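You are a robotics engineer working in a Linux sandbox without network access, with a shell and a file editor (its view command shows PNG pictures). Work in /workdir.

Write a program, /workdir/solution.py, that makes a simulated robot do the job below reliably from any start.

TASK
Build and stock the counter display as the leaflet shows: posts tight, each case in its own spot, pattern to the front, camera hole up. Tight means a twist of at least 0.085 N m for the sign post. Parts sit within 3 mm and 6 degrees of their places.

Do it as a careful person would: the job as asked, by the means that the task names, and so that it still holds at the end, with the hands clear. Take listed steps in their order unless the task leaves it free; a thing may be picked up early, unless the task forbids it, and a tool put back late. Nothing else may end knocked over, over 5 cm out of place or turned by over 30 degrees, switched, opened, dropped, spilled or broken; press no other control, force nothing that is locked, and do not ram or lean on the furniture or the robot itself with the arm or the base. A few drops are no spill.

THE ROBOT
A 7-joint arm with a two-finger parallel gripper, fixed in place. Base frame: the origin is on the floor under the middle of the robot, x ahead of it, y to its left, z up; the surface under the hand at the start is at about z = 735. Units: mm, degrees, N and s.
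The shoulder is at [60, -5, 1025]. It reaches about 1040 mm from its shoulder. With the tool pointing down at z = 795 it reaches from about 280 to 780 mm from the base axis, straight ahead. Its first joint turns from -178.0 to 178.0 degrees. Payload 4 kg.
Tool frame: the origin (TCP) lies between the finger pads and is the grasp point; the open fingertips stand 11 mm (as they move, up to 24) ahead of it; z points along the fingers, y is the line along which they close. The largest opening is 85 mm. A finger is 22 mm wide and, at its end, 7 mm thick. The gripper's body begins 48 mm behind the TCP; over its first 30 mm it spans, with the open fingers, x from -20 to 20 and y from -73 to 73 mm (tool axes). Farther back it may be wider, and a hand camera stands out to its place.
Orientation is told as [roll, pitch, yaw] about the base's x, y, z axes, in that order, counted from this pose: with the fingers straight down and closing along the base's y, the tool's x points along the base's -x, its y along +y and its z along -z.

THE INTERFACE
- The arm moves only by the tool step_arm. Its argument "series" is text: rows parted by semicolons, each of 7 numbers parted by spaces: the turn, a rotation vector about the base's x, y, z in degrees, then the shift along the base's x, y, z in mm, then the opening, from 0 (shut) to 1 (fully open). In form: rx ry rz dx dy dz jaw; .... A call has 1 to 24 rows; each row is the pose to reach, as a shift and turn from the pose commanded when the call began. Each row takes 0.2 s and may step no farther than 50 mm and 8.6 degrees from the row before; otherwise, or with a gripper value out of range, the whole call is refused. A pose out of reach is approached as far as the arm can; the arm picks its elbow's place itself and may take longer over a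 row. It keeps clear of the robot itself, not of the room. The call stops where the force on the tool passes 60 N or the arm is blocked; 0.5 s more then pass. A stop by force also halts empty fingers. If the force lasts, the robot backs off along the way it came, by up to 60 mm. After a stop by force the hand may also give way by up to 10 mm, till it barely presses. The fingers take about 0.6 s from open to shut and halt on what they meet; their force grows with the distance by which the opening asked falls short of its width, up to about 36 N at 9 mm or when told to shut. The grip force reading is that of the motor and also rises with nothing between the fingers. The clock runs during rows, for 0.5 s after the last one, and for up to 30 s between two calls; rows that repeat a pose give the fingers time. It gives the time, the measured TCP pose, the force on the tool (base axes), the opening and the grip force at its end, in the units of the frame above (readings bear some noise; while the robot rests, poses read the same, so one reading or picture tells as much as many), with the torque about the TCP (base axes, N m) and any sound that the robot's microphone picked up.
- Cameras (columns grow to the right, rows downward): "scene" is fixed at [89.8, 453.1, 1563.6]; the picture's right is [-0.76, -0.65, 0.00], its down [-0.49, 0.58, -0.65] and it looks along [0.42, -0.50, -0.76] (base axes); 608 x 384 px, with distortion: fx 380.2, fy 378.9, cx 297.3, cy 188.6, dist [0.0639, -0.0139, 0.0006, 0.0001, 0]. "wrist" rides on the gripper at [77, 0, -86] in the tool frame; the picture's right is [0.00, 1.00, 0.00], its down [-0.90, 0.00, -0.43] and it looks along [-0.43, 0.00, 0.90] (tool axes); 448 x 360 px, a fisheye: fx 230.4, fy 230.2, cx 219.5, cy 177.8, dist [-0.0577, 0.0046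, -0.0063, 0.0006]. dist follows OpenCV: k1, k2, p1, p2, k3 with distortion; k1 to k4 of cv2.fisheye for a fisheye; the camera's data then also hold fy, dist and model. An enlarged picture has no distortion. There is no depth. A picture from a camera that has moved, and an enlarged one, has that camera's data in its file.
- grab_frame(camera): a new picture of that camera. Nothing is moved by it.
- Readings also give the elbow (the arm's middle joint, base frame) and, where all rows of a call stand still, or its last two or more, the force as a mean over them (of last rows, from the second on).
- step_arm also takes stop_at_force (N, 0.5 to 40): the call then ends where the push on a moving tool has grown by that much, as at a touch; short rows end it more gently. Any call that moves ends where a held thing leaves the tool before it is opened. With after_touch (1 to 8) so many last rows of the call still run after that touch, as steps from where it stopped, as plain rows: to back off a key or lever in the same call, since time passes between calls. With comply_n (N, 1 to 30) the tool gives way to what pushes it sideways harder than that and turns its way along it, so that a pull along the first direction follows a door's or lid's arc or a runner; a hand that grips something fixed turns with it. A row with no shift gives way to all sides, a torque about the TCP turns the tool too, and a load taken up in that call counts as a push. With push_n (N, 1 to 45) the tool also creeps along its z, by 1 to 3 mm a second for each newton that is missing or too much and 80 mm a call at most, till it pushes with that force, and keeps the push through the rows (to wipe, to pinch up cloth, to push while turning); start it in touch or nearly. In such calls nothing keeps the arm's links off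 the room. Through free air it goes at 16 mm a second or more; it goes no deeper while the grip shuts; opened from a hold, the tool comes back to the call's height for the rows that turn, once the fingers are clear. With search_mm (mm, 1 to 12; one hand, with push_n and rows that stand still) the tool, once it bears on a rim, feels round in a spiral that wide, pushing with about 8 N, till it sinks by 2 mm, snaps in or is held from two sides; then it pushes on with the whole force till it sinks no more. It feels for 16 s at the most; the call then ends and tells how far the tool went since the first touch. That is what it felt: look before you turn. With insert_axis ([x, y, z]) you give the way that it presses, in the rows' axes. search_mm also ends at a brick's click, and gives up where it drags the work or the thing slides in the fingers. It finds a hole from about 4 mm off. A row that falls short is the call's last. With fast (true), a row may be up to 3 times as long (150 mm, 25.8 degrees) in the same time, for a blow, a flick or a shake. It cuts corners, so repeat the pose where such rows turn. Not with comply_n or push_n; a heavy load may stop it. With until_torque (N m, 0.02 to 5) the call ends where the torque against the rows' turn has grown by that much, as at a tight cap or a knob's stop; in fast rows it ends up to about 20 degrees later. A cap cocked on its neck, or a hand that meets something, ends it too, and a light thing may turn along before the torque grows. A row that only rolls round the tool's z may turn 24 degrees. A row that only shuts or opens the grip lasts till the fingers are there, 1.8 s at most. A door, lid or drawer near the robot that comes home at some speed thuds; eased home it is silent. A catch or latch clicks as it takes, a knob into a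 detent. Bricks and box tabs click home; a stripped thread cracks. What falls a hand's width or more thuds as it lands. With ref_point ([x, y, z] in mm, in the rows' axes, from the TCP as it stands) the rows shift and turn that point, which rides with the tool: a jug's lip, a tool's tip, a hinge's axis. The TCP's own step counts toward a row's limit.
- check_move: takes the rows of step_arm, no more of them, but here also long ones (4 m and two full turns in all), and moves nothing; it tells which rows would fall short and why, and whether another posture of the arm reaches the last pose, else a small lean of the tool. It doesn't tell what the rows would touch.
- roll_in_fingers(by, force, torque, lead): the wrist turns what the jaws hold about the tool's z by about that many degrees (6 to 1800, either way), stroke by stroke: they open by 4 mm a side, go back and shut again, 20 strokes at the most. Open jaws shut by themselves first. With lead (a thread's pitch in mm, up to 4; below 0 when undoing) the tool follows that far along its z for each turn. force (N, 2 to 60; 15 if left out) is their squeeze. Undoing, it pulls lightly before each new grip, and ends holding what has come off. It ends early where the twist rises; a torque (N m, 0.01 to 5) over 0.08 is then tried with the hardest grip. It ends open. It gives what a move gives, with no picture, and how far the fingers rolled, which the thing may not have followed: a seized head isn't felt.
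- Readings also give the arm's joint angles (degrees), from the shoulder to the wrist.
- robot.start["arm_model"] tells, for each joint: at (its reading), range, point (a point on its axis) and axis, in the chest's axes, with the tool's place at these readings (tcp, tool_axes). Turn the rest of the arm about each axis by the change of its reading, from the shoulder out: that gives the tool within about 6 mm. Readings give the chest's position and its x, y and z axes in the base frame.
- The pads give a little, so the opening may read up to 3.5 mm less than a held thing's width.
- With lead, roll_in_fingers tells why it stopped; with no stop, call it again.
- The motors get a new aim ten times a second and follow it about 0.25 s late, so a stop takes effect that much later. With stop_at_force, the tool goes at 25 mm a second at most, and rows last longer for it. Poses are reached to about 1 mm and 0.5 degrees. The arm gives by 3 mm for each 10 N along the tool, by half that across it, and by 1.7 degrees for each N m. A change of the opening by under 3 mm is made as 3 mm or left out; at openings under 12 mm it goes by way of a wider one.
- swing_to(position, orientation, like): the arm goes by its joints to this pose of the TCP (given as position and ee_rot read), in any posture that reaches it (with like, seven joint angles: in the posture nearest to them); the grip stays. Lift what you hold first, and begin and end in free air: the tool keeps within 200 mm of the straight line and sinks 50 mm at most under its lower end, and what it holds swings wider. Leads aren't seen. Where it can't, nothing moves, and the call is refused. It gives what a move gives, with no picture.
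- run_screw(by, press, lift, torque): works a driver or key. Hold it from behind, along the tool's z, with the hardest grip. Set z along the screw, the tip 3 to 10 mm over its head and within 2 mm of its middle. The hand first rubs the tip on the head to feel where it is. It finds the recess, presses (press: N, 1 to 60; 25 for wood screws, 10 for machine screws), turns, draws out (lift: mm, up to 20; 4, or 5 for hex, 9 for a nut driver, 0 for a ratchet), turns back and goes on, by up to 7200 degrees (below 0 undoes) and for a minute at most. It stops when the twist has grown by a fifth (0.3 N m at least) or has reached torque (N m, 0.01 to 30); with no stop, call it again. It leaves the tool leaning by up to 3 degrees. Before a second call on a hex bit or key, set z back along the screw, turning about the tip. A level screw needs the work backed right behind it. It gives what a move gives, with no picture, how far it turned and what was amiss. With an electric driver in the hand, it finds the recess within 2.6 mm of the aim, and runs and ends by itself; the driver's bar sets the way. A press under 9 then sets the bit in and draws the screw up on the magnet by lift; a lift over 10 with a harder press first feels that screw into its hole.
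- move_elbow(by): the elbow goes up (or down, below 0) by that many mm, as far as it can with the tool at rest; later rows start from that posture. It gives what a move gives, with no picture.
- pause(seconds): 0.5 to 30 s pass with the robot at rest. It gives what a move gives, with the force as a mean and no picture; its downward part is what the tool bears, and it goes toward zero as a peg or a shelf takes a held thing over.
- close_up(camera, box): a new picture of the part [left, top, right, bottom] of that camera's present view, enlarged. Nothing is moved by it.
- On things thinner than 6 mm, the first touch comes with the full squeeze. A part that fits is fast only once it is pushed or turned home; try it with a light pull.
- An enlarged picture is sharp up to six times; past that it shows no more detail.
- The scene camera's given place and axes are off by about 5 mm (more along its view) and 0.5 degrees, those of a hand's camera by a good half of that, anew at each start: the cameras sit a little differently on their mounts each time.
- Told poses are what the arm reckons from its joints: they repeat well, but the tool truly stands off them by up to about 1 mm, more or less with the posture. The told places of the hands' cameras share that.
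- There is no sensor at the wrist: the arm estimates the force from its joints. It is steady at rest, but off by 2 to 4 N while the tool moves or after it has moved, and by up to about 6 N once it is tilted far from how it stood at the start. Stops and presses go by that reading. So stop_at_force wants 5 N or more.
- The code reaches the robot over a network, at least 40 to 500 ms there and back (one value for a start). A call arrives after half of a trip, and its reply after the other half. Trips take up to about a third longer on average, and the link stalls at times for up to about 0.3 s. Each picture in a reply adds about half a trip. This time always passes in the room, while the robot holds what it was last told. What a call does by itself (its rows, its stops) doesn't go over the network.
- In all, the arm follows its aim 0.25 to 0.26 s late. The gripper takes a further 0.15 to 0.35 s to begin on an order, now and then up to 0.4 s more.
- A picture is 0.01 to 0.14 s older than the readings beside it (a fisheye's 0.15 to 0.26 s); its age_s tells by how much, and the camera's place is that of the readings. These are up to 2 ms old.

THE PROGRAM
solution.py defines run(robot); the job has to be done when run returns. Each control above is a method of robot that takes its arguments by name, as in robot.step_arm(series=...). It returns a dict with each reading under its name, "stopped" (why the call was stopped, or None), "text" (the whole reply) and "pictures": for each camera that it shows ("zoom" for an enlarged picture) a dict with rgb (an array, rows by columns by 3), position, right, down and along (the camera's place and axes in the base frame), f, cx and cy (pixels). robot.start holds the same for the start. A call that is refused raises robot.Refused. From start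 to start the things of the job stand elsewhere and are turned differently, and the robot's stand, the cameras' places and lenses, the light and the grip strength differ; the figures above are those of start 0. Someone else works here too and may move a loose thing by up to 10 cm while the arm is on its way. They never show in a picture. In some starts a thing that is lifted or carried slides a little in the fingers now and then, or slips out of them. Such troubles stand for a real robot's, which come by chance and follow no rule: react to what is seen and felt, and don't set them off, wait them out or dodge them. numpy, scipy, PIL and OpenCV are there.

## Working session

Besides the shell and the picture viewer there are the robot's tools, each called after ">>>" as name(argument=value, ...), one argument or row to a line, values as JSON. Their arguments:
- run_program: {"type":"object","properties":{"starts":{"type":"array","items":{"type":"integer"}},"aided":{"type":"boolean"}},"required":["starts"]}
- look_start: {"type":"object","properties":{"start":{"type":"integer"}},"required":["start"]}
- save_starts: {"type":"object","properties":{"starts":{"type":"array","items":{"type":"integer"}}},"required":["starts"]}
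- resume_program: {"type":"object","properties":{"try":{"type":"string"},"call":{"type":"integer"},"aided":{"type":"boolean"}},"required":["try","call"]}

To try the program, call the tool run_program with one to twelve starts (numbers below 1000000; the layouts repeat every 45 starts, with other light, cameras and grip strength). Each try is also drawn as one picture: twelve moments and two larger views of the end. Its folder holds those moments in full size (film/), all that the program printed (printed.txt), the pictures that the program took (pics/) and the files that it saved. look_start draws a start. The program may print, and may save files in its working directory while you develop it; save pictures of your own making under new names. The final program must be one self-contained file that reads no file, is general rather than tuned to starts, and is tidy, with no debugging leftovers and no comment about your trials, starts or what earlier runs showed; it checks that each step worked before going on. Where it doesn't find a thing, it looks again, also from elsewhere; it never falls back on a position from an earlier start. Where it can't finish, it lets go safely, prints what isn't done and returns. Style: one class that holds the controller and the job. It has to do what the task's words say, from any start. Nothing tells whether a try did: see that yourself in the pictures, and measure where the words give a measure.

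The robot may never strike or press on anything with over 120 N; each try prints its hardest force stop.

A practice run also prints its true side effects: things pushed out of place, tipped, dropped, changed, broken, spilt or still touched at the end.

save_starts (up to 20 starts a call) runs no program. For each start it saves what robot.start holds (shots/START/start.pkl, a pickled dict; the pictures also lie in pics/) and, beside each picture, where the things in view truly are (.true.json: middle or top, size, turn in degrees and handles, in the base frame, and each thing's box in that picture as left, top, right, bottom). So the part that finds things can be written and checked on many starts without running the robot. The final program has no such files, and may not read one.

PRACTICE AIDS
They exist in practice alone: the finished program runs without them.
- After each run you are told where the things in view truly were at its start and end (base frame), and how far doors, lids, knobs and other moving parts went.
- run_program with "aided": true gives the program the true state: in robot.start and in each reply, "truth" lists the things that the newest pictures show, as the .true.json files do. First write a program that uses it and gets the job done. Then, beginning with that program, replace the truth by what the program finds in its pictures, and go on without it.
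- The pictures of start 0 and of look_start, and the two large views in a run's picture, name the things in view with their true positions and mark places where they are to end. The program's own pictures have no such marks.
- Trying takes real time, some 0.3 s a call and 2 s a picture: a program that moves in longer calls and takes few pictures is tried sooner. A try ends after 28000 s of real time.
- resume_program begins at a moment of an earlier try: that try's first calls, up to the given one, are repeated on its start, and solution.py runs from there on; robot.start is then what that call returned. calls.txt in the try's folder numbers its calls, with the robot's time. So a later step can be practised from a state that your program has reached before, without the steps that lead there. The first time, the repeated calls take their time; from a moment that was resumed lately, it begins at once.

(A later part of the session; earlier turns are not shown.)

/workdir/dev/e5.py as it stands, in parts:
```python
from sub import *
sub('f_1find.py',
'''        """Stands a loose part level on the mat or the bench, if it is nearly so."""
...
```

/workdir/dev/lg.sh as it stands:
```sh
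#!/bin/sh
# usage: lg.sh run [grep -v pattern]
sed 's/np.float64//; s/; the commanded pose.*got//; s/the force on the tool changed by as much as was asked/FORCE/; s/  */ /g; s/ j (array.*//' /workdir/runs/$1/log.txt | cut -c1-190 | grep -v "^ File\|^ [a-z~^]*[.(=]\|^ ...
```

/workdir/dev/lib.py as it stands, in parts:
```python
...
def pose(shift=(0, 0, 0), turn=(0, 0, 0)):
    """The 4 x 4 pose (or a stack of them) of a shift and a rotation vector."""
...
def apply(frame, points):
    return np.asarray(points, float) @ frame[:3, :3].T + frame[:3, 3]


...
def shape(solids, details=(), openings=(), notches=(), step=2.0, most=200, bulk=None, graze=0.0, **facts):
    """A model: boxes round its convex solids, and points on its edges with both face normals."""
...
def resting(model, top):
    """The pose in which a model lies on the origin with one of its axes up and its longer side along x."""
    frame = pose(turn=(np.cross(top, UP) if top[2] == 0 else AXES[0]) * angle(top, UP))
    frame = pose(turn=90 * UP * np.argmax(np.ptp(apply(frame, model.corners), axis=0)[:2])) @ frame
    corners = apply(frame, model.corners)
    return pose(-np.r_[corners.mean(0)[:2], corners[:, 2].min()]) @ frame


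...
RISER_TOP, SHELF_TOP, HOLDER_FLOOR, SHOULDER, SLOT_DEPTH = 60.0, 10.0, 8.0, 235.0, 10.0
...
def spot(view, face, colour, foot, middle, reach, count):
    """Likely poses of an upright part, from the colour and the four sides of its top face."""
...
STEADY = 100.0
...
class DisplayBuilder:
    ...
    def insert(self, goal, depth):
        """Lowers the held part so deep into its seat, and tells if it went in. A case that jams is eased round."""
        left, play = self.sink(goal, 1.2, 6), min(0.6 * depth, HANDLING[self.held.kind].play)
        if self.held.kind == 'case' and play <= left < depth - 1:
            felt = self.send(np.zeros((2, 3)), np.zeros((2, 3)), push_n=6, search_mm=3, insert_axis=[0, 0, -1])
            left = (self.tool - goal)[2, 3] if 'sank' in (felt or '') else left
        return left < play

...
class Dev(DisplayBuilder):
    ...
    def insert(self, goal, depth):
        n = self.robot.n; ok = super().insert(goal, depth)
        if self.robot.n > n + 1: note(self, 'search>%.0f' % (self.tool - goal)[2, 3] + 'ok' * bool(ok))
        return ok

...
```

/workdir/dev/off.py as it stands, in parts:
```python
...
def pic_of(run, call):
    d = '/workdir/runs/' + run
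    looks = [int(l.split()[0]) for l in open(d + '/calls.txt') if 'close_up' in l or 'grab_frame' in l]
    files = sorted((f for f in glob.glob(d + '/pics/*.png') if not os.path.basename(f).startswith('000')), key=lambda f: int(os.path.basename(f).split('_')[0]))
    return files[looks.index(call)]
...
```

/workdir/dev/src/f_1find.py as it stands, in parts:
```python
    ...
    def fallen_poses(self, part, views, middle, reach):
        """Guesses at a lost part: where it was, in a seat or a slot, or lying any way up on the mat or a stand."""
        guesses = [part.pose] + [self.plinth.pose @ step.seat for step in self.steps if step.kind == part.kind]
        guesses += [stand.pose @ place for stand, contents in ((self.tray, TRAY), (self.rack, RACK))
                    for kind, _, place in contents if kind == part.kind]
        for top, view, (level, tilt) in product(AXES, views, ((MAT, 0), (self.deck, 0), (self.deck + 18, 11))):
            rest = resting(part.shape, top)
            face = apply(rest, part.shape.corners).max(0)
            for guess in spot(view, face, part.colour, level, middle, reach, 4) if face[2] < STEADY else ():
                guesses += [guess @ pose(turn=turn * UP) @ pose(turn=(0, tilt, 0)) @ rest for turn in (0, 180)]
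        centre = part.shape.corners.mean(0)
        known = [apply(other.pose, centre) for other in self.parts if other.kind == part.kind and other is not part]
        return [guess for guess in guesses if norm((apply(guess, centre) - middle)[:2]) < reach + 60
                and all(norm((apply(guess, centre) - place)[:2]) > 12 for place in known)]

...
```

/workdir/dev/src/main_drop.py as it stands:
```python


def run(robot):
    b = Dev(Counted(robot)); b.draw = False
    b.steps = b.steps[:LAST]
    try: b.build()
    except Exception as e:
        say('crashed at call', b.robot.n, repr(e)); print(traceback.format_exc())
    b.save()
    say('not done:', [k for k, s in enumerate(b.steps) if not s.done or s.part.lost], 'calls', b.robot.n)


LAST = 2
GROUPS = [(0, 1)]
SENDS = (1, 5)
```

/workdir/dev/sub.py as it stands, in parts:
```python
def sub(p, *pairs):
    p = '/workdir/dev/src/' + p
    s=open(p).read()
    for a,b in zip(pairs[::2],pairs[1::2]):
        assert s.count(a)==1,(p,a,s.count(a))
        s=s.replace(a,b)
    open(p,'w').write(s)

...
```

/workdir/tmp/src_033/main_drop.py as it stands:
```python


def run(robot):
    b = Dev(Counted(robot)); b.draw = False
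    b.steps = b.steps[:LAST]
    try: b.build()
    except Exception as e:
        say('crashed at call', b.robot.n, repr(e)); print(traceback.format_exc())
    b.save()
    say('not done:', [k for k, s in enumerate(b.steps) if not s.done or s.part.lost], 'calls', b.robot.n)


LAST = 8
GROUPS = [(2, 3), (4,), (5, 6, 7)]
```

>>> run_program(
  starts=[0,1,2,3,4,5,6,7],
)

```text
start 0: the program ran to its end; ended at 592 s after 154 calls; force stops 0; side effects: none; picture: runs/036_start0/film.png
truly, at the start (base frame, mm): display plinth middle [475.0, -95.0, 756.0], turned -90.0 degrees; white riser middle [285.0, -403.0, 774.0], turned -167.0 degrees; white riser middle [270.0, -295.0, 774.0], turned -40.0 degrees; display shelf middle [320.0, -95.0, 749.0], turned -90.0 degrees; header sign middle [485.0, -450.0, 782.0], turned 0.0 degrees; yellow price card middle [410.0, -335.0, 770.0], turned -90.0 degrees; red offer card middle [460.0, -335.0, 770.0], turned -90.0 degrees; purple case holder middle [305.0, 145.0, 754.0], turned -90.0 degrees; teal wave phone case middle [453.0, 280.0, 822.0], turned -90.0 degrees; purple case holder middle [355.0, 145.0, 754.0], turned -90.0 degrees; orange dotted phone case middle [303.0, 280.0, 822.0], turned -90.0 degrees; purple case holder middle [405.0, 145.0, 754.0], turned -90.0 degrees; yellow star phone case middle [503.0, 280.0, 822.0], turned -90.0 degrees; purple case holder middle [466.0, 127.0, 754.0], turned 95.0 degrees; white heart phone case middle [353.0, 280.0, 822.0], turned -90.0 degrees; purple case holder middle [707.0, -73.0, 748.0], turned 80.0 degrees
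truly, at the end (base frame, mm): display plinth middle [476.0, -94.0, 756.0], turned -90.0 degrees; white riser middle [285.0, -403.0, 774.0], turned -167.0 degrees; white riser middle [270.0, -295.0, 774.0], turned -40.0 degrees; display shelf middle [320.0, -95.0, 749.0], turned -90.0 degrees; header sign middle [485.0, -450.0, 782.0], turned 0.0 degrees; yellow price card middle [410.0, -335.0, 770.0], turned -90.0 degrees; red offer card middle [460.0, -335.0, 770.0], turned -90.0 degrees; purple case holder middle [305.0, 145.0, 754.0], turned -90.0 degrees; teal wave phone case middle [453.0, 280.0, 822.0], turned -90.0 degrees; purple case holder middle [355.0, 145.0, 754.0], turned -90.0 degrees; orange dotted phone case middle [303.0, 280.0, 822.0], turned -90.0 degrees; purple case holder middle [405.0, 145.0, 754.0], turned -90.0 degrees; yellow star phone case middle [503.0, 280.0, 822.0], turned -90.0 degrees; purple case holder middle [466.0, 127.0, 754.0], turned 95.0 degrees; white heart phone case middle [353.0, 280.0, 822.0], turned -90.0 degrees; purple case holder middle [707.0, -73.0, 748.0], turned 80.0 degrees
1 post [76] DROP post: the part slipped out
1 post [86] found [241.  75.  -1.] up [-0.  0.  1.]
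1 post [118] caught 12
not done: [] calls 154

start 1: the program ran to its end; ended at 927 s after 235 calls; force stops 0; side effects: none; picture: runs/036_start1/film.png
truly, at the start (base frame, mm): display plinth middle [371.0, 379.0, 756.0], turned -45.0 degrees; white riser middle [510.0, 52.0, 774.0], turned -52.0 degrees; white riser middle [397.0, 69.0, 774.0], turned 0.0 degrees; display shelf middle [260.0, 270.0, 749.0], turned -45.0 degrees; header sign middle [627.0, 133.0, 782.0], turned 45.0 degrees; yellow price card middle [493.0, 162.0, 770.0], turned -45.0 degrees; red offer card middle [529.0, 197.0, 770.0], turned -45.0 degrees; purple case holder middle [90.0, 425.0, 754.0], turned 125.0 degrees; teal wave phone case middle [92.0, 630.0, 822.0], turned -45.0 degrees; purple case holder middle [117.0, 465.0, 754.0], turned -45.0 degrees; orange dotted phone case middle [-15.0, 525.0, 822.0], turned -45.0 degrees; purple case holder middle [153.0, 501.0, 754.0], turned -45.0 degrees; yellow star phone case middle [128.0, 665.0, 822.0], turned -45.0 degrees; purple case holder middle [188.0, 536.0, 754.0], turned -45.0 degrees; white heart phone case middle [21.0, 560.0, 822.0], turned -45.0 degrees; purple case holder middle [224.0, 571.0, 754.0], turned -45.0 degrees
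truly, at the end (base frame, mm): display plinth middle [371.0, 379.0, 756.0], turned -45.0 degrees; white riser middle [510.0, 52.0, 774.0], turned -52.0 degrees; white riser middle [397.0, 69.0, 774.0], turned 0.0 degrees; display shelf middle [260.0, 270.0, 749.0], turned -45.0 degrees; header sign middle [627.0, 133.0, 782.0], turned 45.0 degrees; yellow price card middle [493.0, 162.0, 770.0], turned -45.0 degrees; red offer card middle [529.0, 197.0, 770.0], turned -45.0 degrees; purple case holder middle [90.0, 425.0, 754.0], turned 125.0 degrees; teal wave phone case middle [92.0, 630.0, 822.0], turned -45.0 degrees; purple case holder middle [117.0, 465.0, 754.0], turned -45.0 degrees; orange dotted phone case middle [-15.0, 525.0, 822.0], turned -45.0 degrees; purple case holder middle [153.0, 501.0, 754.0], turned -45.0 degrees; yellow star phone case middle [128.0, 665.0, 822.0], turned -45.0 degrees; purple case holder middle [188.0, 536.0, 754.0], turned -45.0 degrees; white heart phone case middle [21.0, 560.0, 822.0], turned -45.0 degrees; purple case holder middle [224.0, 571.0, 754.0], turned -45.0 degrees
0 post [48] DROP post: the part slipped out
0 post [66] found [ 185. -102.   -3.] up [1.   0.   0.03]
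0 post post: the part was not seen from close by
0 post [85] found [414. 127.   0.] up [0.99 0.   0.1 ]
0 post post: the part was not seen from close by
0 post [101] found [182. 159.  15.] up [ 1. -0. -0.]
1 post post: the part cannot be gripped where it lies
1 post [142] found [306. 150.  43.] up [ 0.97  0.   -0.24]
1 post post: the part cannot be gripped where it lies
1 post [154] found [559. 157.  34.] up [ 1.   -0.   -0.04]
1 post post: the part cannot be gripped where it lies
1 post [174] found [563. 166.   7.] up [0.98 0.   0.18]
1 post post: the part was not seen from close by
1 post [196] found [557. 157.  43.] up [ 0.99 -0.   -0.13]
1 post post: the part cannot be gripped where it lies
1 post [209] found [273. 147.   6.] up [ 1.  -0.   0.1]
1 post post: the part cannot be gripped where it lies
1 post [222] found [554. 157.  50.] up [ 0.99 -0.   -0.16]
1 post post: the part cannot be gripped where it lies
not done: [1] calls 235

start 2: the program ran to its end; ended at 516 s after 122 calls; force stops 0; side effects: none; picture: runs/036_start2/film.png
truly, at the start (base frame, mm): display plinth middle [438.0, 375.0, 756.0], turned -45.0 degrees; white riser middle [457.0, 125.0, 774.0], turned -25.0 degrees; white riser middle [547.0, 16.0, 774.0], turned -38.0 degrees; display shelf middle [329.0, 265.0, 749.0], turned -45.0 degrees; header sign middle [697.0, 131.0, 782.0], turned 45.0 degrees; yellow price card middle [562.0, 159.0, 770.0], turned -45.0 degrees; red offer card middle [598.0, 194.0, 770.0], turned -45.0 degrees; purple case holder middle [148.0, 424.0, 754.0], turned -45.0 degrees; teal wave phone case middle [158.0, 624.0, 822.0], turned -45.0 degrees; purple case holder middle [184.0, 460.0, 754.0], turned -45.0 degrees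; orange dotted phone case middle [51.0, 518.0, 822.0], turned -45.0 degrees; purple case holder middle [219.0, 495.0, 754.0], turned -45.0 degrees; yellow star phone case middle [193.0, 660.0, 822.0], turned -45.0 degrees; purple case holder middle [255.0, 530.0, 754.0], turned -45.0 degrees; white heart phone case middle [87.0, 553.0, 822.0], turned -45.0 degrees; purple case holder middle [349.0, 652.0, 753.0], turned -99.0 degrees
truly, at the end (base frame, mm): display plinth middle [439.0, 376.0, 756.0], turned -45.0 degrees; white riser middle [457.0, 125.0, 774.0], turned -25.0 degrees; white riser middle [547.0, 16.0, 774.0], turned -38.0 degrees; display shelf middle [329.0, 265.0, 749.0], turned -45.0 degrees; header sign middle [697.0, 131.0, 782.0], turned 45.0 degrees; yellow price card middle [562.0, 159.0, 770.0], turned -45.0 degrees; red offer card middle [598.0, 194.0, 770.0], turned -45.0 degrees; purple case holder middle [148.0, 424.0, 754.0], turned -45.0 degrees; teal wave phone case middle [158.0, 624.0, 822.0], turned -45.0 degrees; purple case holder middle [184.0, 460.0, 754.0], turned -45.0 degrees; orange dotted phone case middle [51.0, 518.0, 822.0], turned -45.0 degrees; purple case holder middle [219.0, 495.0, 754.0], turned -45.0 degrees; yellow star phone case middle [193.0, 660.0, 822.0], turned -45.0 degrees; purple case holder middle [255.0, 530.0, 754.0], turned -45.0 degrees; white heart phone case middle [87.0, 553.0, 822.0], turned -45.0 degrees; purple case holder middle [349.0, 652.0, 753.0], turned -99.0 degrees
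1 post [81] DROP
not done: [] calls 122

start 3: the program ran to its end; ended at 464 s after 108 calls; force stops 0; side effects: none; picture: runs/036_start3/film.png
truly, at the start (base frame, mm): display plinth middle [483.0, -170.0, 756.0], turned -90.0 degrees; white riser middle [320.0, -399.0, 774.0], turned -5.0 degrees; white riser middle [362.0, -522.0, 774.0], turned 4.0 degrees; display shelf middle [315.0, -177.0, 749.0], turned -89.0 degrees; header sign middle [491.0, -525.0, 782.0], turned 0.0 degrees; yellow price card middle [417.0, -410.0, 770.0], turned -90.0 degrees; red offer card middle [467.0, -410.0, 770.0], turned -90.0 degrees; purple case holder middle [314.0, 71.0, 754.0], turned -90.0 degrees; teal wave phone case middle [463.0, 205.0, 822.0], turned -90.0 degrees; purple case holder middle [364.0, 70.0, 754.0], turned -90.0 degrees; orange dotted phone case middle [313.0, 206.0, 822.0], turned -90.0 degrees; purple case holder middle [414.0, 70.0, 754.0], turned -90.0 degrees; yellow star phone case middle [513.0, 204.0, 822.0], turned -90.0 degrees; purple case holder middle [464.0, 70.0, 754.0], turned -90.0 degrees; white heart phone case middle [363.0, 205.0, 822.0], turned -90.0 degrees; purple case holder middle [687.0, -45.0, 748.0], turned -151.0 degrees
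truly, at the end (base frame, mm): display plinth middle [486.0, -169.0, 756.0], turned -89.0 degrees; white riser middle [320.0, -398.0, 774.0], turned -5.0 degrees; white riser middle [362.0, -522.0, 774.0], turned 4.0 degrees; display shelf middle [315.0, -177.0, 749.0], turned -89.0 degrees; header sign middle [491.0, -525.0, 782.0], turned 0.0 degrees; yellow price card middle [417.0, -410.0, 770.0], turned -90.0 degrees; red offer card middle [467.0, -410.0, 770.0], turned -90.0 degrees; purple case holder middle [314.0, 71.0, 754.0], turned -90.0 degrees; teal wave phone case middle [463.0, 205.0, 822.0], turned -90.0 degrees; purple case holder middle [364.0, 70.0, 754.0], turned -90.0 degrees; orange dotted phone case middle [313.0, 206.0, 822.0], turned -90.0 degrees; purple case holder middle [414.0, 70.0, 754.0], turned -90.0 degrees; yellow star phone case middle [513.0, 205.0, 822.0], turned -90.0 degrees; purple case holder middle [464.0, 70.0, 754.0], turned -90.0 degrees; white heart phone case middle [363.0, 205.0, 822.0], turned -90.0 degrees; purple case holder middle [687.0, -45.0, 748.0], turned -151.0 degrees
0 post [47] DROP
not done: [] calls 108

start 4: the program ran to its end; ended at 492 s after 131 calls; force stops 0; side effects: none; picture: runs/036_start4/film.png
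truly, at the start (base frame, mm): display plinth middle [444.0, 317.0, 756.0], turned -33.0 degrees; white riser middle [566.0, -40.0, 774.0], turned 56.0 degrees; white riser middle [483.0, -26.0, 774.0], turned 63.0 degrees; display shelf middle [329.0, 194.0, 749.0], turned -45.0 degrees; header sign middle [697.0, 60.0, 782.0], turned 45.0 degrees; yellow price card middle [562.0, 88.0, 770.0], turned -45.0 degrees; red offer card middle [598.0, 124.0, 770.0], turned -45.0 degrees; purple case holder middle [148.0, 354.0, 754.0], turned -45.0 degrees; teal wave phone case middle [158.0, 553.0, 822.0], turned -45.0 degrees; purple case holder middle [184.0, 389.0, 754.0], turned -45.0 degrees; orange dotted phone case middle [51.0, 447.0, 822.0], turned -45.0 degrees; purple case holder middle [219.0, 424.0, 754.0], turned -45.0 degrees; yellow star phone case middle [193.0, 589.0, 822.0], turned -45.0 degrees; purple case holder middle [255.0, 460.0, 754.0], turned -45.0 degrees; white heart phone case middle [87.0, 483.0, 822.0], turned -45.0 degrees; purple case holder middle [290.0, 495.0, 754.0], turned -45.0 degrees
truly, at the end (base frame, mm): display plinth middle [444.0, 320.0, 756.0], turned -32.0 degrees; white riser middle [566.0, -40.0, 774.0], turned 56.0 degrees; white riser middle [483.0, -26.0, 774.0], turned 63.0 degrees; display shelf middle [329.0, 194.0, 749.0], turned -45.0 degrees; header sign middle [697.0, 60.0, 782.0], turned 45.0 degrees; yellow price card middle [562.0, 88.0, 770.0], turned -45.0 degrees; red offer card middle [598.0, 124.0, 770.0], turned -45.0 degrees; purple case holder middle [148.0, 354.0, 754.0], turned -45.0 degrees; teal wave phone case middle [158.0, 553.0, 822.0], turned -45.0 degrees; purple case holder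 middle [184.0, 389.0, 754.0], turned -45.0 degrees; orange dotted phone case middle [51.0, 447.0, 822.0], turned -45.0 degrees; purple case holder middle [219.0, 424.0, 754.0], turned -45.0 degrees; yellow star phone case middle [193.0, 589.0, 822.0], turned -45.0 degrees; purple case holder middle [255.0, 460.0, 754.0], turned -45.0 degrees; white heart phone case middle [87.0, 483.0, 822.0], turned -45.0 degrees; purple case holder middle [290.0, 495.0, 754.0], turned -45.0 degrees
0 post [43] DROP [52] caught 18 [56] slid [ 1.   1.4 -9.8  0.   0.   0. ]
not done: [] calls 126

start 5: the program ran to its end; ended at 468 s after 108 calls; force stops 0; side effects: none; picture: runs/036_start5/film.png
truly, at the start (base frame, mm): display plinth middle [368.0, 375.0, 756.0], turned -45.0 degrees; white riser middle [472.0, 17.0, 774.0], turned -61.0 degrees; white riser middle [429.0, 45.0, 774.0], turned 132.0 degrees; display shelf middle [258.0, 265.0, 749.0], turned -45.0 degrees; header sign middle [626.0, 131.0, 782.0], turned 45.0 degrees; yellow price card middle [491.0, 159.0, 770.0], turned -45.0 degrees; red offer card middle [527.0, 194.0, 770.0], turned -45.0 degrees; purple case holder middle [78.0, 424.0, 754.0], turned -45.0 degrees; teal wave phone case middle [87.0, 624.0, 822.0], turned -45.0 degrees; purple case holder middle [113.0, 460.0, 754.0], turned -45.0 degrees; orange dotted phone case middle [-19.0, 518.0, 822.0], turned -45.0 degrees; purple case holder middle [148.0, 495.0, 754.0], turned -45.0 degrees; yellow star phone case middle [122.0, 660.0, 822.0], turned -45.0 degrees; purple case holder middle [184.0, 530.0, 754.0], turned -45.0 degrees; white heart phone case middle [16.0, 553.0, 822.0], turned -45.0 degrees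; purple case holder middle [444.0, 618.0, 748.0], turned 147.0 degrees
truly, at the end (base frame, mm): display plinth middle [368.0, 376.0, 756.0], turned -45.0 degrees; white riser middle [472.0, 17.0, 774.0], turned -61.0 degrees; white riser middle [429.0, 45.0, 774.0], turned 132.0 degrees; display shelf middle [258.0, 265.0, 749.0], turned -45.0 degrees; header sign middle [626.0, 131.0, 782.0], turned 45.0 degrees; yellow price card middle [491.0, 159.0, 770.0], turned -45.0 degrees; red offer card middle [527.0, 194.0, 770.0], turned -45.0 degrees; purple case holder middle [78.0, 424.0, 754.0], turned -45.0 degrees; teal wave phone case middle [87.0, 624.0, 822.0], turned -45.0 degrees; purple case holder middle [113.0, 460.0, 754.0], turned -45.0 degrees; orange dotted phone case middle [-19.0, 518.0, 822.0], turned -45.0 degrees; purple case holder middle [148.0, 495.0, 754.0], turned -45.0 degrees; yellow star phone case middle [122.0, 660.0, 822.0], turned -45.0 degrees; purple case holder middle [184.0, 530.0, 754.0], turned -45.0 degrees; white heart phone case middle [16.0, 553.0, 822.0], turned -45.0 degrees; purple case holder middle [444.0, 618.0, 748.0], turned 147.0 degrees
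1 post [78] DROP
not done: [] calls 108

start 6: the program ran to its end; ended at 520 s after 119 calls; force stops 0; side effects: none; picture: runs/036_start6/film.png
truly, at the start (base frame, mm): display plinth middle [471.0, 358.0, 756.0], turned -45.0 degrees; white riser middle [614.0, -3.0, 774.0], turned 142.0 degrees; white riser middle [543.0, 57.0, 774.0], turned -10.0 degrees; display shelf middle [362.0, 248.0, 749.0], turned -45.0 degrees; header sign middle [730.0, 115.0, 782.0], turned 45.0 degrees; yellow price card middle [595.0, 142.0, 770.0], turned -45.0 degrees; red offer card middle [631.0, 178.0, 770.0], turned -45.0 degrees; purple case holder middle [181.0, 406.0, 754.0], turned -45.0 degrees; teal wave phone case middle [189.0, 606.0, 822.0], turned -45.0 degrees; purple case holder middle [216.0, 441.0, 754.0], turned -45.0 degrees; orange dotted phone case middle [83.0, 499.0, 822.0], turned -45.0 degrees; purple case holder middle [251.0, 477.0, 754.0], turned -45.0 degrees; yellow star phone case middle [224.0, 641.0, 822.0], turned -45.0 degrees; purple case holder middle [286.0, 512.0, 754.0], turned -45.0 degrees; white heart phone case middle [118.0, 535.0, 822.0], turned -45.0 degrees; purple case holder middle [584.0, 460.0, 752.0], turned -140.0 degrees
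truly, at the end (base frame, mm): display plinth middle [472.0, 361.0, 756.0], turned -44.0 degrees; white riser middle [614.0, -3.0, 774.0], turned 142.0 degrees; white riser middle [543.0, 57.0, 774.0], turned -10.0 degrees; display shelf middle [362.0, 248.0, 749.0], turned -45.0 degrees; header sign middle [730.0, 115.0, 782.0], turned 45.0 degrees; yellow price card middle [595.0, 142.0, 770.0], turned -45.0 degrees; red offer card middle [631.0, 178.0, 770.0], turned -45.0 degrees; purple case holder middle [181.0, 406.0, 754.0], turned -45.0 degrees; teal wave phone case middle [189.0, 606.0, 822.0], turned -45.0 degrees; purple case holder middle [216.0, 441.0, 754.0], turned -45.0 degrees; orange dotted phone case middle [83.0, 499.0, 822.0], turned -45.0 degrees; purple case holder middle [251.0, 477.0, 754.0], turned -45.0 degrees; yellow star phone case middle [224.0, 641.0, 822.0], turned -45.0 degrees; purple case holder middle [286.0, 512.0, 754.0], turned -45.0 degrees; white heart phone case middle [118.0, 535.0, 822.0], turned -45.0 degrees; purple case holder middle [584.0, 460.0, 752.0], turned -140.0 degrees
0 post [41] DROP post: the part slid down
1 post [87] caught 12
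not done: [] calls 119

start 7: the program ran to its end; ended at 526 s after 135 calls; force stops 0; side effects: none; picture: runs/036_start7/film.png
truly, at the start (base frame, mm): display plinth middle [475.0, -145.0, 756.0], turned -90.0 degrees; white riser middle [273.0, -449.0, 774.0], turned 24.0 degrees; white riser middle [286.0, -385.0, 774.0], turned 9.0 degrees; display shelf middle [320.0, -145.0, 749.0], turned -90.0 degrees; header sign middle [485.0, -500.0, 782.0], turned 0.0 degrees; yellow price card middle [410.0, -385.0, 770.0], turned -90.0 degrees; red offer card middle [460.0, -385.0, 770.0], turned -90.0 degrees; purple case holder middle [305.0, 95.0, 754.0], turned -90.0 degrees; teal wave phone case middle [453.0, 230.0, 822.0], turned -90.0 degrees; purple case holder middle [355.0, 95.0, 754.0], turned -90.0 degrees; orange dotted phone case middle [303.0, 230.0, 822.0], turned -90.0 degrees; purple case holder middle [405.0, 95.0, 754.0], turned -90.0 degrees; yellow star phone case middle [503.0, 230.0, 822.0], turned -90.0 degrees; purple case holder middle [455.0, 95.0, 754.0], turned -90.0 degrees; white heart phone case middle [353.0, 230.0, 822.0], turned -90.0 degrees; purple case holder middle [690.0, -26.0, 748.0], turned 62.0 degrees
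truly, at the end (base frame, mm): display plinth middle [477.0, -145.0, 756.0], turned -90.0 degrees; white riser middle [273.0, -449.0, 774.0], turned 24.0 degrees; white riser middle [286.0, -385.0, 774.0], turned 9.0 degrees; display shelf middle [320.0, -145.0, 749.0], turned -90.0 degrees; header sign middle [485.0, -500.0, 782.0], turned 0.0 degrees; yellow price card middle [410.0, -385.0, 770.0], turned -90.0 degrees; red offer card middle [460.0, -385.0, 770.0], turned -90.0 degrees; purple case holder middle [305.0, 95.0, 754.0], turned -90.0 degrees; teal wave phone case middle [453.0, 230.0, 822.0], turned -90.0 degrees; purple case holder middle [355.0, 95.0, 754.0], turned -90.0 degrees; orange dotted phone case middle [303.0, 230.0, 822.0], turned -90.0 degrees; purple case holder middle [405.0, 95.0, 754.0], turned -90.0 degrees; yellow star phone case middle [503.0, 230.0, 822.0], turned -90.0 degrees; purple case holder middle [455.0, 95.0, 754.0], turned -90.0 degrees; white heart phone case middle [353.0, 230.0, 822.0], turned -90.0 degrees; purple case holder middle [690.0, -26.0, 748.0], turned 62.0 degrees
1 post [80] DROP post: the part slipped out
1 post [90] found [214.  69.  -0.] up [ 0. -0.  1.]
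not done: [] calls 135
```

```bash
cd /workdir/dev; ./lg.sh 036_start1 "inspected\|sank\|let go\|taken\|lined" | grep -n "post" | cut -c1-150 | head -30; cat > /workdir/tmp/m2.py <<'EOF'
import sys; sys.path.insert(0,'/workdir/dev')
from off import *
run=sys.argv[1]; ims=[cv2.resize(cv2.imread(pic_of(run,int(c))),(430,430),interpolation=cv2.INTER_AREA) for c in sys.argv[2:]]
while len(ims)%3: ims.append(0*ims[0])
cv2.imwrite('/workdir/tmp/m.png',np.vstack([np.hstack(ims[i:i+3]) for i in range(0,len(ims),3)]))
EOF
grep -n "close_up" ../runs/036_start1/calls.txt | cut -d' ' -f1 | cut -d: -f2 | tr '\n' ' '
```

```text
91:=== step 0 post None install
93: [33] fit#90 post 0.87 d=[ 1.5 -0.75 0.13 -0. 0.05 0. ] -> [571.19 273.63 755.97 0.02 0.05 -45.53]
94: take post None hold [ 0. 0. 223.49 -0. 0. -60. ] cost 1.0 tool [ 571.34 273.49 979.45 0.04 0.04 -105.53]
95: [46] fit#91 post 0.89 d=[ 0.22 0.11 -1.08 0.03 0.01 -0. ] -> [360.95 489.74 802.85 0.21 0.12 -15.7 ]
98:post: the part slipped out
99:=== step 0 post None track_down
101:=== step 0 post None install
104: [76] fit#95 post 0.38 d=[ 0.48 0.2 -0.14 -0.1 0.2 -0. ] -> [ 427.4 173.78 755.05 -98.7 -41.55 -101.67]
105:post: the part was not seen from close by
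106:=== step 0 post None track_down
108:=== step 0 post None install
109: [93] fit#96 post 0.31 d=[-0.11 0.84 0.06 -1.44 -0.01 0. ] -> [751.31 172.34 757.87 -37.16 -78.21 -40.87]
110:post: the part was not seen from close by
111:=== step 0 post None track_down
113:=== step 0 post None install
115: [104] fit#98 post 0.87 d=[-0.67 -0.18 -0.01 0.12 -0.2 -0. ] -> [614.05 231.9 755.55 0.04 -0.25 -45.55]
116: take post None hold [ 0. 0. 223.49 0. -0. 180. ] cost 0.9 tool [613.13 232.13 979.04 -0.06 -0.23 134.45]
117: [115] fit#99 post 0.92 d=[-0.68 -0.04 -0.94 -0.06 -0.03 0. ] -> [361.87 488.11 803. 0.12 -0.18 104.5 ]
119: [118] fit#101 post 0.88 d=[ 0.04 0.08 0.08 -0.01 -0. -0. ] -> [361.37 488.36 775.62 0.12 -0.18 104.5 ]
126: [134] fit#104 post 0.93 d=[-1.2 -0.88 0.19 0.01 -0.02 0. ] -> [360.98 489.29 757.91 -0. -0.02 -45.31]
127:=== step 1 post None install
128:post: the part cannot be gripped where it lies
129:=== step 1 post None track_down
131:=== step 0 post None check
133: [145] fit#106 post 0.80 d=[-0.7 -1.38 0.01 0.01 -0. 0.01] -> [360.88 489.18 757.55 0.01 -0.01 -45.27]
134: [145] fit#107 post 0.93 d=[-0.83 -1.78 -0.93 -0.05 0. -0. ] -> [360.5 488.99 756.61 -0.05 0.02 -45.28]
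135:=== step 1 post None install
136:post: the part cannot be gripped where it lies
137:=== step 1 post None track_down
139:=== step 0 post None check
6 9 13 15 17 22 25 28 30 33 46 55 58 61 66 72 76 83 85 90 93 99 101 104 115 118 134 140 142 145 151 154 157 162 165 171 174 178 182 185 191 196 199 205 209 212 219 222 225 232 
```

```bash
cd /workdir/dev; python ../tmp/m2.py 036_start1 55 58 61 66 140 142; tail -3 ../runs/036_start1/moves.txt >/dev/null; ls ../runs/036_start1/film
```

```text
00_0s.png
01_26s.png
02_45s.png
03_69s.png
04_101s.png
05_129s.png
06_185s.png
07_295s.png
08_398s.png
09_644s.png
10_759s.png
11_927s.png
```

View /workdir/tmp/m.png

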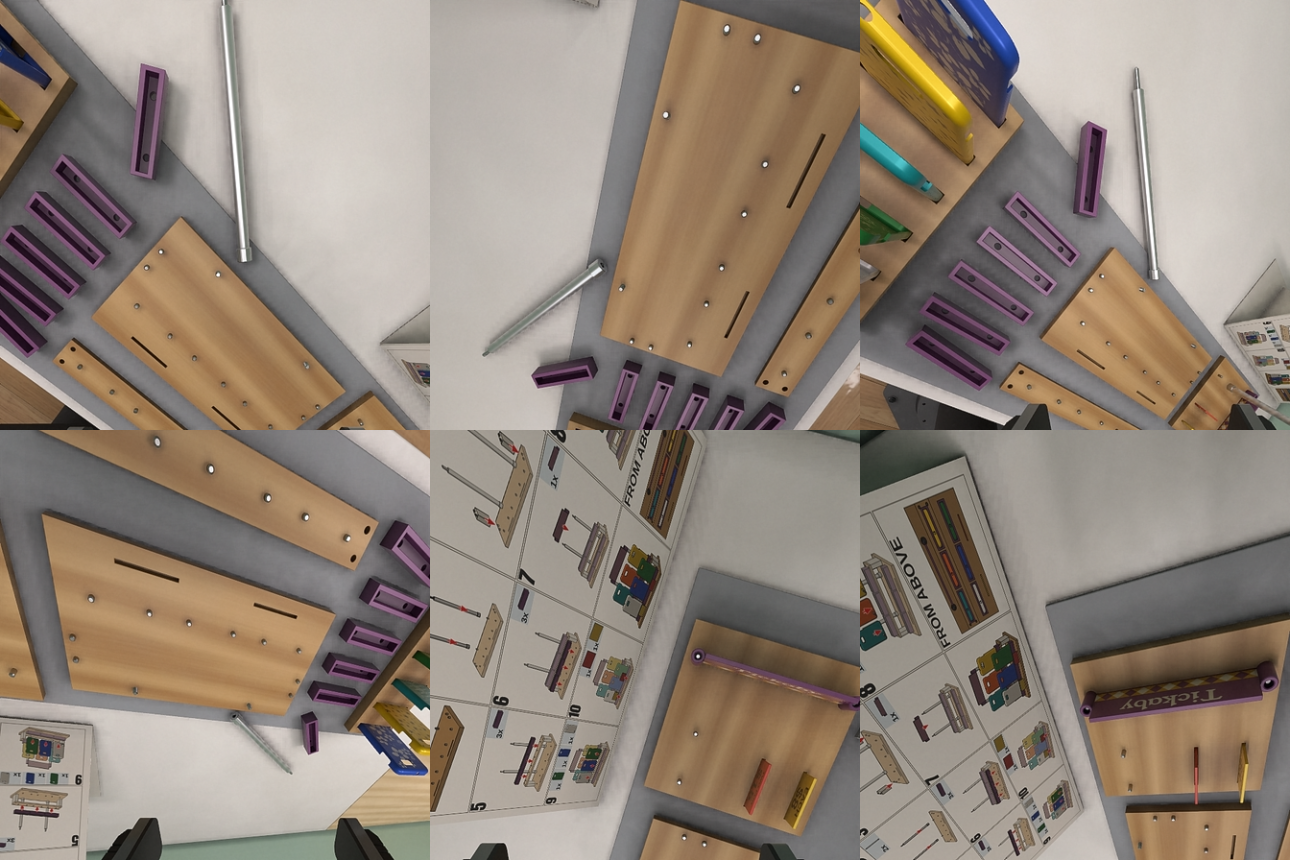

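```bash
cd /workdir/dev; cat src/c_vision.py
```

```text
# ---------------------------------------------------------------- pictures

def project(view, points):
    local = apply(inv(view.camera), points)
    off = np.hypot(local[..., 0], local[..., 1]) + 1e-9
    if view.dist is None:
        scale = 1 / np.maximum(local[..., 2], 1e-3)
    else:
        slant = np.arctan2(off, local[..., 2])
        bent = np.minimum(slant, 1.2) ** 2
        scale = slant * np.polyval(np.r_[view.dist[::-1], 1], bent) / off
    return view.centre + view.focal * local[..., :2] * scale[..., None]


def inside(view, pixels, margin=3):
    return ((pixels > margin) & (pixels < np.array(view.image.shape[1::-1]) - 1 - margin)).all(-1)


def sample(image, pixels):
    return cv2.remap(image, np.clip(pixels, -9, 999).astype(np.float32), None, cv2.INTER_CUBIC,
                     borderMode=cv2.BORDER_REPLICATE)


def tinted(colours, name):
    red, green, blue = np.moveaxis(np.log(np.maximum(colours, 0) + 8), -1, 0)
    r0, r1, b0, b1 = TINTS[name]
    return (r0 < red - green) & (red - green < r1) & (b0 < blue - green) & (blue - green < b1) & (green > 3.4)


def favour(view, colour):
    """How much an edge counts at each pixel: most beside the colour that is looked for."""
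    if colour not in view.maps:
        wanted = cv2.morphologyEx(tinted(view.image, colour).astype(np.float32), cv2.MORPH_OPEN, np.ones((2, 2)))
        view.maps[colour] = 0.25 + 0.75 * cv2.dilate(wanted, np.ones((7, 7)))
    return view.maps[colour]


def plan_view(view, level, middle, reach, cell):
    """The picture as it would lie on a level plane, and where it covers that plane."""
    ticks = np.arange(-round(reach / cell), round(reach / cell) + 1) * cell
    x, y = np.meshgrid(middle[0] + ticks, middle[1] + ticks)
    pixels = project(view, np.dstack([x, y, np.full_like(x, level)]))
    return sample(view.image, pixels), inside(view, pixels, 1)


def spot(view, face, colour, foot, middle, reach, count):
    """Likely poses of an upright part, from the colour and the four sides of its top face."""
    cell = float(np.clip(face[1] / 8, 1.3, 3.0))
    image, covered = plan_view(view, foot + face[2], middle, reach + face[0], cell)
    image = cv2.GaussianBlur(image, (0, 0), 0.7)
    slopes = [cv2.Sobel(np.log(np.maximum(image, 0) + 25), -1, *d) / 8 for d in ((1, 0), (0, 1))]
    layers = np.dstack([dot(slopes[0], slopes[0]), dot(slopes[1], slopes[1]), dot(*slopes), tinted(image, colour)])
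    layers = (layers * covered[..., None]).astype(np.float32)
    size, mid = len(layers), len(layers) // 2
    long, short = round(face[0] / cell), round(face[1] / cell)
    peaks = []
    for yaw in np.arange(0, 180, np.clip(130 / long, 2.5, 6)):
        back = cv2.getRotationMatrix2D((mid, mid), float(yaw), 1.0)
        xx, yy, xy, tint = cv2.split(cv2.warpAffine(layers, back, (size, size)))
        c, s = back[0, :2]
        along = np.sqrt(np.abs(c * c * xx + s * s * yy + 2 * c * s * xy))
        across = np.sqrt(np.abs(xx + yy - along ** 2))
        sides = []
        for own, other, axis, offset, span in ((along, across, 1, long, (1, 2 * short - 1)),
                                               (across, along, 0, short, (2 * long - 1, 1))):
            edge = np.maximum(own - 1.5 * other, 0)
            edge = cv2.blur(cv2.dilate(edge / (edge + 0.03), np.ones((3, 3))), span)
            sides += [np.roll(edge, offset * side, axis) for side in SIDES]
        score = (np.prod(np.array(sides) + 0.1, 0) ** 0.25 - 0.1) * cv2.blur(tint, (2 * long - 1, 2 * short - 1))
        for row, column in np.argwhere((score == cv2.dilate(score, np.ones((7, 7)))) & (score > 0.22)):
            place = back[:, :2].T @ (column - mid, row - mid) * cell
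            peaks.append((score[row, column], *(place + middle[:2]), yaw))
    found = []
    for _, x, y, yaw in sorted(peaks, reverse=True):
        if len(found) < count and all(norm(other[:2, 3] - (x, y)) > face[1] + 3 for other in found):
            found.append(pose((x, y, foot), yaw * UP))
    return found


def edge_profiles(view, points, tangents, reach, colour):
    """Edge strength in the picture across each model edge, and the way in which a point's pixel moves."""
    pixels = project(view, points)
    along = unit(project(view, points + 0.05 * tangents) - pixels)
    across = along[:, ::-1] * (1, -1)
    slope = np.stack([dot(project(view, points + 0.05 * axis) - pixels, across) / 0.05 for axis in np.eye(3)], 1)
    ticks = np.arange(-2 * reach - 3, 2 * reach + 4) / 2
    line = pixels[:, None] + ticks[:, None] * across[:, None]
    colours = np.mean([sample(view.image, line + k * along[:, None]) for k in (-2, -0.7, 0.7, 2)], 0)
    strength = norm(colours[:, 4:] - colours[:, :-4], axis=2) / 2
    left, mid, right = strength[:, :-2], strength[:, 1:-1], strength[:, 2:]
    peak = (mid >= left) & (mid > right) & (mid > 1.8) & inside(view, line[:, 3:-3], 1)
    offsets = ticks[3:-3] + 0.25 * (left - right) / np.minimum(left - 2 * mid + right, -1e-6)
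    return peak * mid * sample(favour(view, colour), line[:, 3:-3]) ** 2, offsets, slope


def nearest_edges(view, points, tangents, gate, colour):
    """For each model point: how far off (mm) the picture's edge lies, which way, and how surely."""
    scale = view.focal[0] / norm(points - view.camera[:3, 3], axis=1)
    gates = np.maximum(gate * scale, 1.3)
    peaks, offsets, slope = edge_profiles(view, points, tangents, int(gates.max() * 1.5) + 1, colour)
    votes = np.sqrt(peaks) * np.exp(-(offsets / gates[:, None]) ** 2) * (np.abs(offsets) < 1.5 * gates[:, None])
    best = np.arange(len(points)), votes.argmax(1)
    gain = norm(slope, axis=1)
    trust = (votes[best] > 0) * peaks[best] / (peaks[best] + 3) / (0.12 ** 2 + (0.3 / gain) ** 2)
    return offsets[best] / gain, slope / gain[:, None], trust, gates / gain


def leverage(frame, points, directions):
    """How far the points move along their directions for each shift and turn of a frame."""
    local = directions @ frame[:3, :3]
    return np.c_[local, np.radians(np.cross(apply(inv(frame), points), local))]


def rarity(rows, weights):
    """What each point counts for by how few others tell what it tells."""
    rare = weights * dot(rows @ inv(rows.T @ (rows * weights[:, None]) + 0.01 * np.eye(rows.shape[1])), rows)
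    return rare / rare.sum()


def importance(rows, weights):
    """What each point counts for: half by its length of edge, half by its rarity."""
    return (weights / weights.sum() + rarity(rows, weights)) / 2


def robust_step(rows, offsets, trust, gates, lines, so_far, spread):
    """The least-squares step that brings the edges together, heedless of stray matches.

    Light on a bevel shifts a whole edge, so the points of one line are allowed a common error.
    """
    step, prior = np.zeros(len(spread)), 1 / np.array(spread, float) ** 2
    table, owner = np.c_[rows, offsets], np.eye(lines.max() + 1)[lines]
    for power in (1, 1, 2, 2):
        weights = trust / (1 + (2.5 * (rows @ step - offsets) / gates) ** 2) ** power
        weighted = table * weights[:, None]
        common = owner.T @ weighted
        sums = table.T @ weighted - common.T @ (common / (weights @ owner + BEVEL ** -2)[:, None])
        step = np.linalg.solve(sums[:-1, :-1] + np.diag(prior), sums[:-1, -1] - prior * so_far)
    return step


def edge_maps(view, radius, colour):
    """For each of eight directions, the strongest edge of that direction within a radius of each pixel."""
    if 0 not in view.maps:
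        dx, dy = (cv2.Sobel(view.image, -1, *d) / 8 for d in ((1, 0), (0, 1)))
        xx, yy, xy = dot(dx, dx), dot(dy, dy), dot(dx, dy)
        turns = np.arange(8, dtype=np.float32)[:, None, None] * np.float32(np.pi / 4)
        across = np.sqrt(np.abs((xx + yy - (xx - yy) * np.cos(turns)) / 2 - xy * np.sin(turns)))
        strength = np.maximum(across - np.roll(across, 4, 0) - 0.5, 0)
        view.maps[0] = strength / (strength + 5)
    if (radius, colour) not in view.maps:
        square = np.ones((2 * (radius // 2) + 1,) * 2)
        view.maps[radius, colour] = np.array([cv2.GaussianBlur(cv2.dilate(layer, square), (0, 0), radius / 2)
                                              for layer in view.maps[0] * favour(view, colour)])
    return view.maps[radius, colour]


def edge_score(view, points, tangents, frame, spread, colour):
    """A function that tells how well each of many moves, in units of the spread, puts the points on edges."""
    points, tangents = points[::len(points) // 350 + 1], tangents[::len(points) // 350 + 1]
    pixels = project(view, points)
    along = unit(project(view, points + 0.05 * tangents) - pixels)
    layers = np.rint(np.arctan2(along[:, 1], along[:, 0]) * 8 / np.pi).astype(int) % 8
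    motion = np.array([project(view, apply(frame @ pose(step[:3], step[3:]) @ inv(frame), points)) - pixels
                       for step in np.diag(spread) / 10]) * 10
    scale = np.sqrt((motion ** 2).sum(axis=(0, 2)).mean())
    counts = importance(dot(motion, along[:, ::-1] * (1, -1)).T, np.full(len(points), 0.01 / len(points)))

    def score(tries, width):
        maps = edge_maps(view, 2 ** int(np.clip(np.log2(0.4 * width * scale), 0, 4)), colour)
        at = np.clip(np.rint(pixels + np.tensordot(tries, motion, 1)), 0, np.array(maps.shape[:0:-1]) - 1).astype(int)
        return maps[layers, at[..., 1], at[..., 0]] @ counts

    return score


def wide_step(scores):
    """The move that scores best, out of many tried in ever narrower clouds."""
    chance, best = np.random.default_rng(0), np.zeros((1, 6))
    for width in (1.3, 0.6, 0.3, 0.15, 0.07):
        tries = np.vstack([best, best[chance.integers(len(best), size=1500)] + width * chance.normal(size=(1500, 6))])
        merit = np.mean([score(tries, width) for score in scores], 0) - 0.003 * dot(tries, tries)
        best = tries[np.argsort(-merit)[:int(200 * width)]]
    return best[0]
```

```bash
cd /workdir/dev; cat > e6.py <<'EOF'
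from sub import *
sub('f_1find.py',
'''            rest = resting(part.shape, top)
            face = apply(rest, part.shape.corners).max(0)
            for guess in spot(view, face, part.colour, level, middle, reach, 4) if face[2] < STEADY else ():
''',
'''            rest = resting(part.shape, top)
            face = apply(rest, part.shape.corners).max(0)
            if part.kind == 'post':
                face, rest = (SHOULDER / 2, 7, 6 if top[0] == 1 else STEADY), pose((SHOULDER / 2, 0, 6), (0, -90, 0))
            for guess in spot(view, face, part.colour, level, middle, reach, 4) if face[2] < STEADY else ():
''')
EOF
python e6.py; ./mk.sh main_drop.py; grep -n "close_up" ../runs/033_start1/calls.txt | cut -d' ' -f1 | cut -d: -f2 | awk '$1>255 && $1<400' | tr '\n' ' '; ls ../runs/033_start1/st | sort -n | head -14 | tr '\n' ' '; python t24.py 036_start1:58 036_start1:66 033_start1:272 
```

```text
267 270 273 280 283 286 289 293 300 304 307 310 313 322 325 328 334 337 349 352 363 366 369 381 384 394 396 399 30.pkl 68.pkl 108.pkl 226.pkl 265.pkl 277.pkl 297.pkl 317.pkl 332.pkl 363.pkl 394.pkl 425.pkl 504.pkl 533.pkl 036_start1:58 post 41 0.71 [-268.  267.   -9.] [-0.99  0.09  0.05] | cost 14 w 14 hold [ 17.   0. 154.] [-0.71  0.   -0.71] tool [ 42.   3. -86.] t 5 5 1
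036_start1:66 post 32 0.83 [-92.  87.  36.] [ 0.98  0.01 -0.21] | cost 1337 w 14 hold [15. -9. 94.] [-0.61  0.35 -0.71] tool [-58. -26.  81.] t 5 4 1Traceback (most recent call last):
  File "/workdir/dev/t24.py", line 18, in <module>
    views=views_at(b,run,call)
  File "/workdir/dev/t24.py", line 7, in views_at
    k=looks.index(call); out=[]
ValueError: 272 is not in list
```

```bash
cd /workdir/dev; python t24.py 036_start1:58 036_start1:66 033_start1:270 033_start1:286 033_start1:307 033_start1:325 036_start1:142 036_start1:154
```

```text
036_start1:58 post 41 0.71 [-268.  267.   -9.] [-0.99  0.09  0.05] | cost 14 w 14 hold [ 17.   0. 154.] [-0.71  0.   -0.71] tool [ 42.   3. -86.] t 4 4 1
036_start1:66 post 32 0.83 [-92.  87.  36.] [ 0.98  0.01 -0.21] | cost 1337 w 14 hold [15. -9. 94.] [-0.61  0.35 -0.71] tool [-58. -26.  81.] t 5 4 1
033_start1:270 post 52 0.71 [  90. -206.    4.] [1.   0.01 0.05] | cost 33 w 14 hold [20.  9. 94.] [-0.61 -0.35 -0.71] tool [-14.  48.  58.] t 5 6 1
033_start1:286 post 28 0.77 [  91. -223.   -5.] [-0.98  0.19  0.08] | cost 338 w 14 hold [18.  9. 94.] [-0.61 -0.35 -0.71] tool [-14.  46.  59.] t 4 3 1Traceback (most recent call last):
  File "/workdir/dev/t24.py", line 27, in <module>
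    c=project(views[-1],apply(found,part.shape.corners.mean(0))); im=draw(b,views[-1],[part]);
                                                                     ~~~~^^^^^^^^^^^^^^^^^^^^
  File "/workdir/dev/off.py", line 28, in draw
    off, _, trust, gates = nearest_edges(v, P, T, 0.5, None)
                           ~~~~~~~~~~~~~^^^^^^^^^^^^^^^^^^^^
  File "/workdir/dev/lib.py", line 404, in nearest_edges
    peaks, offsets, slope = edge_profiles(view, points, tangents, int(gates.max() * 1.5) + 1, colour)
                                                                      ~~~~~~~~~^^
    return umr_maximum(a, axis, None, out, keepdims, initial, where)
ValueError: zero-size array to reduction operation maximum which has no identity
```

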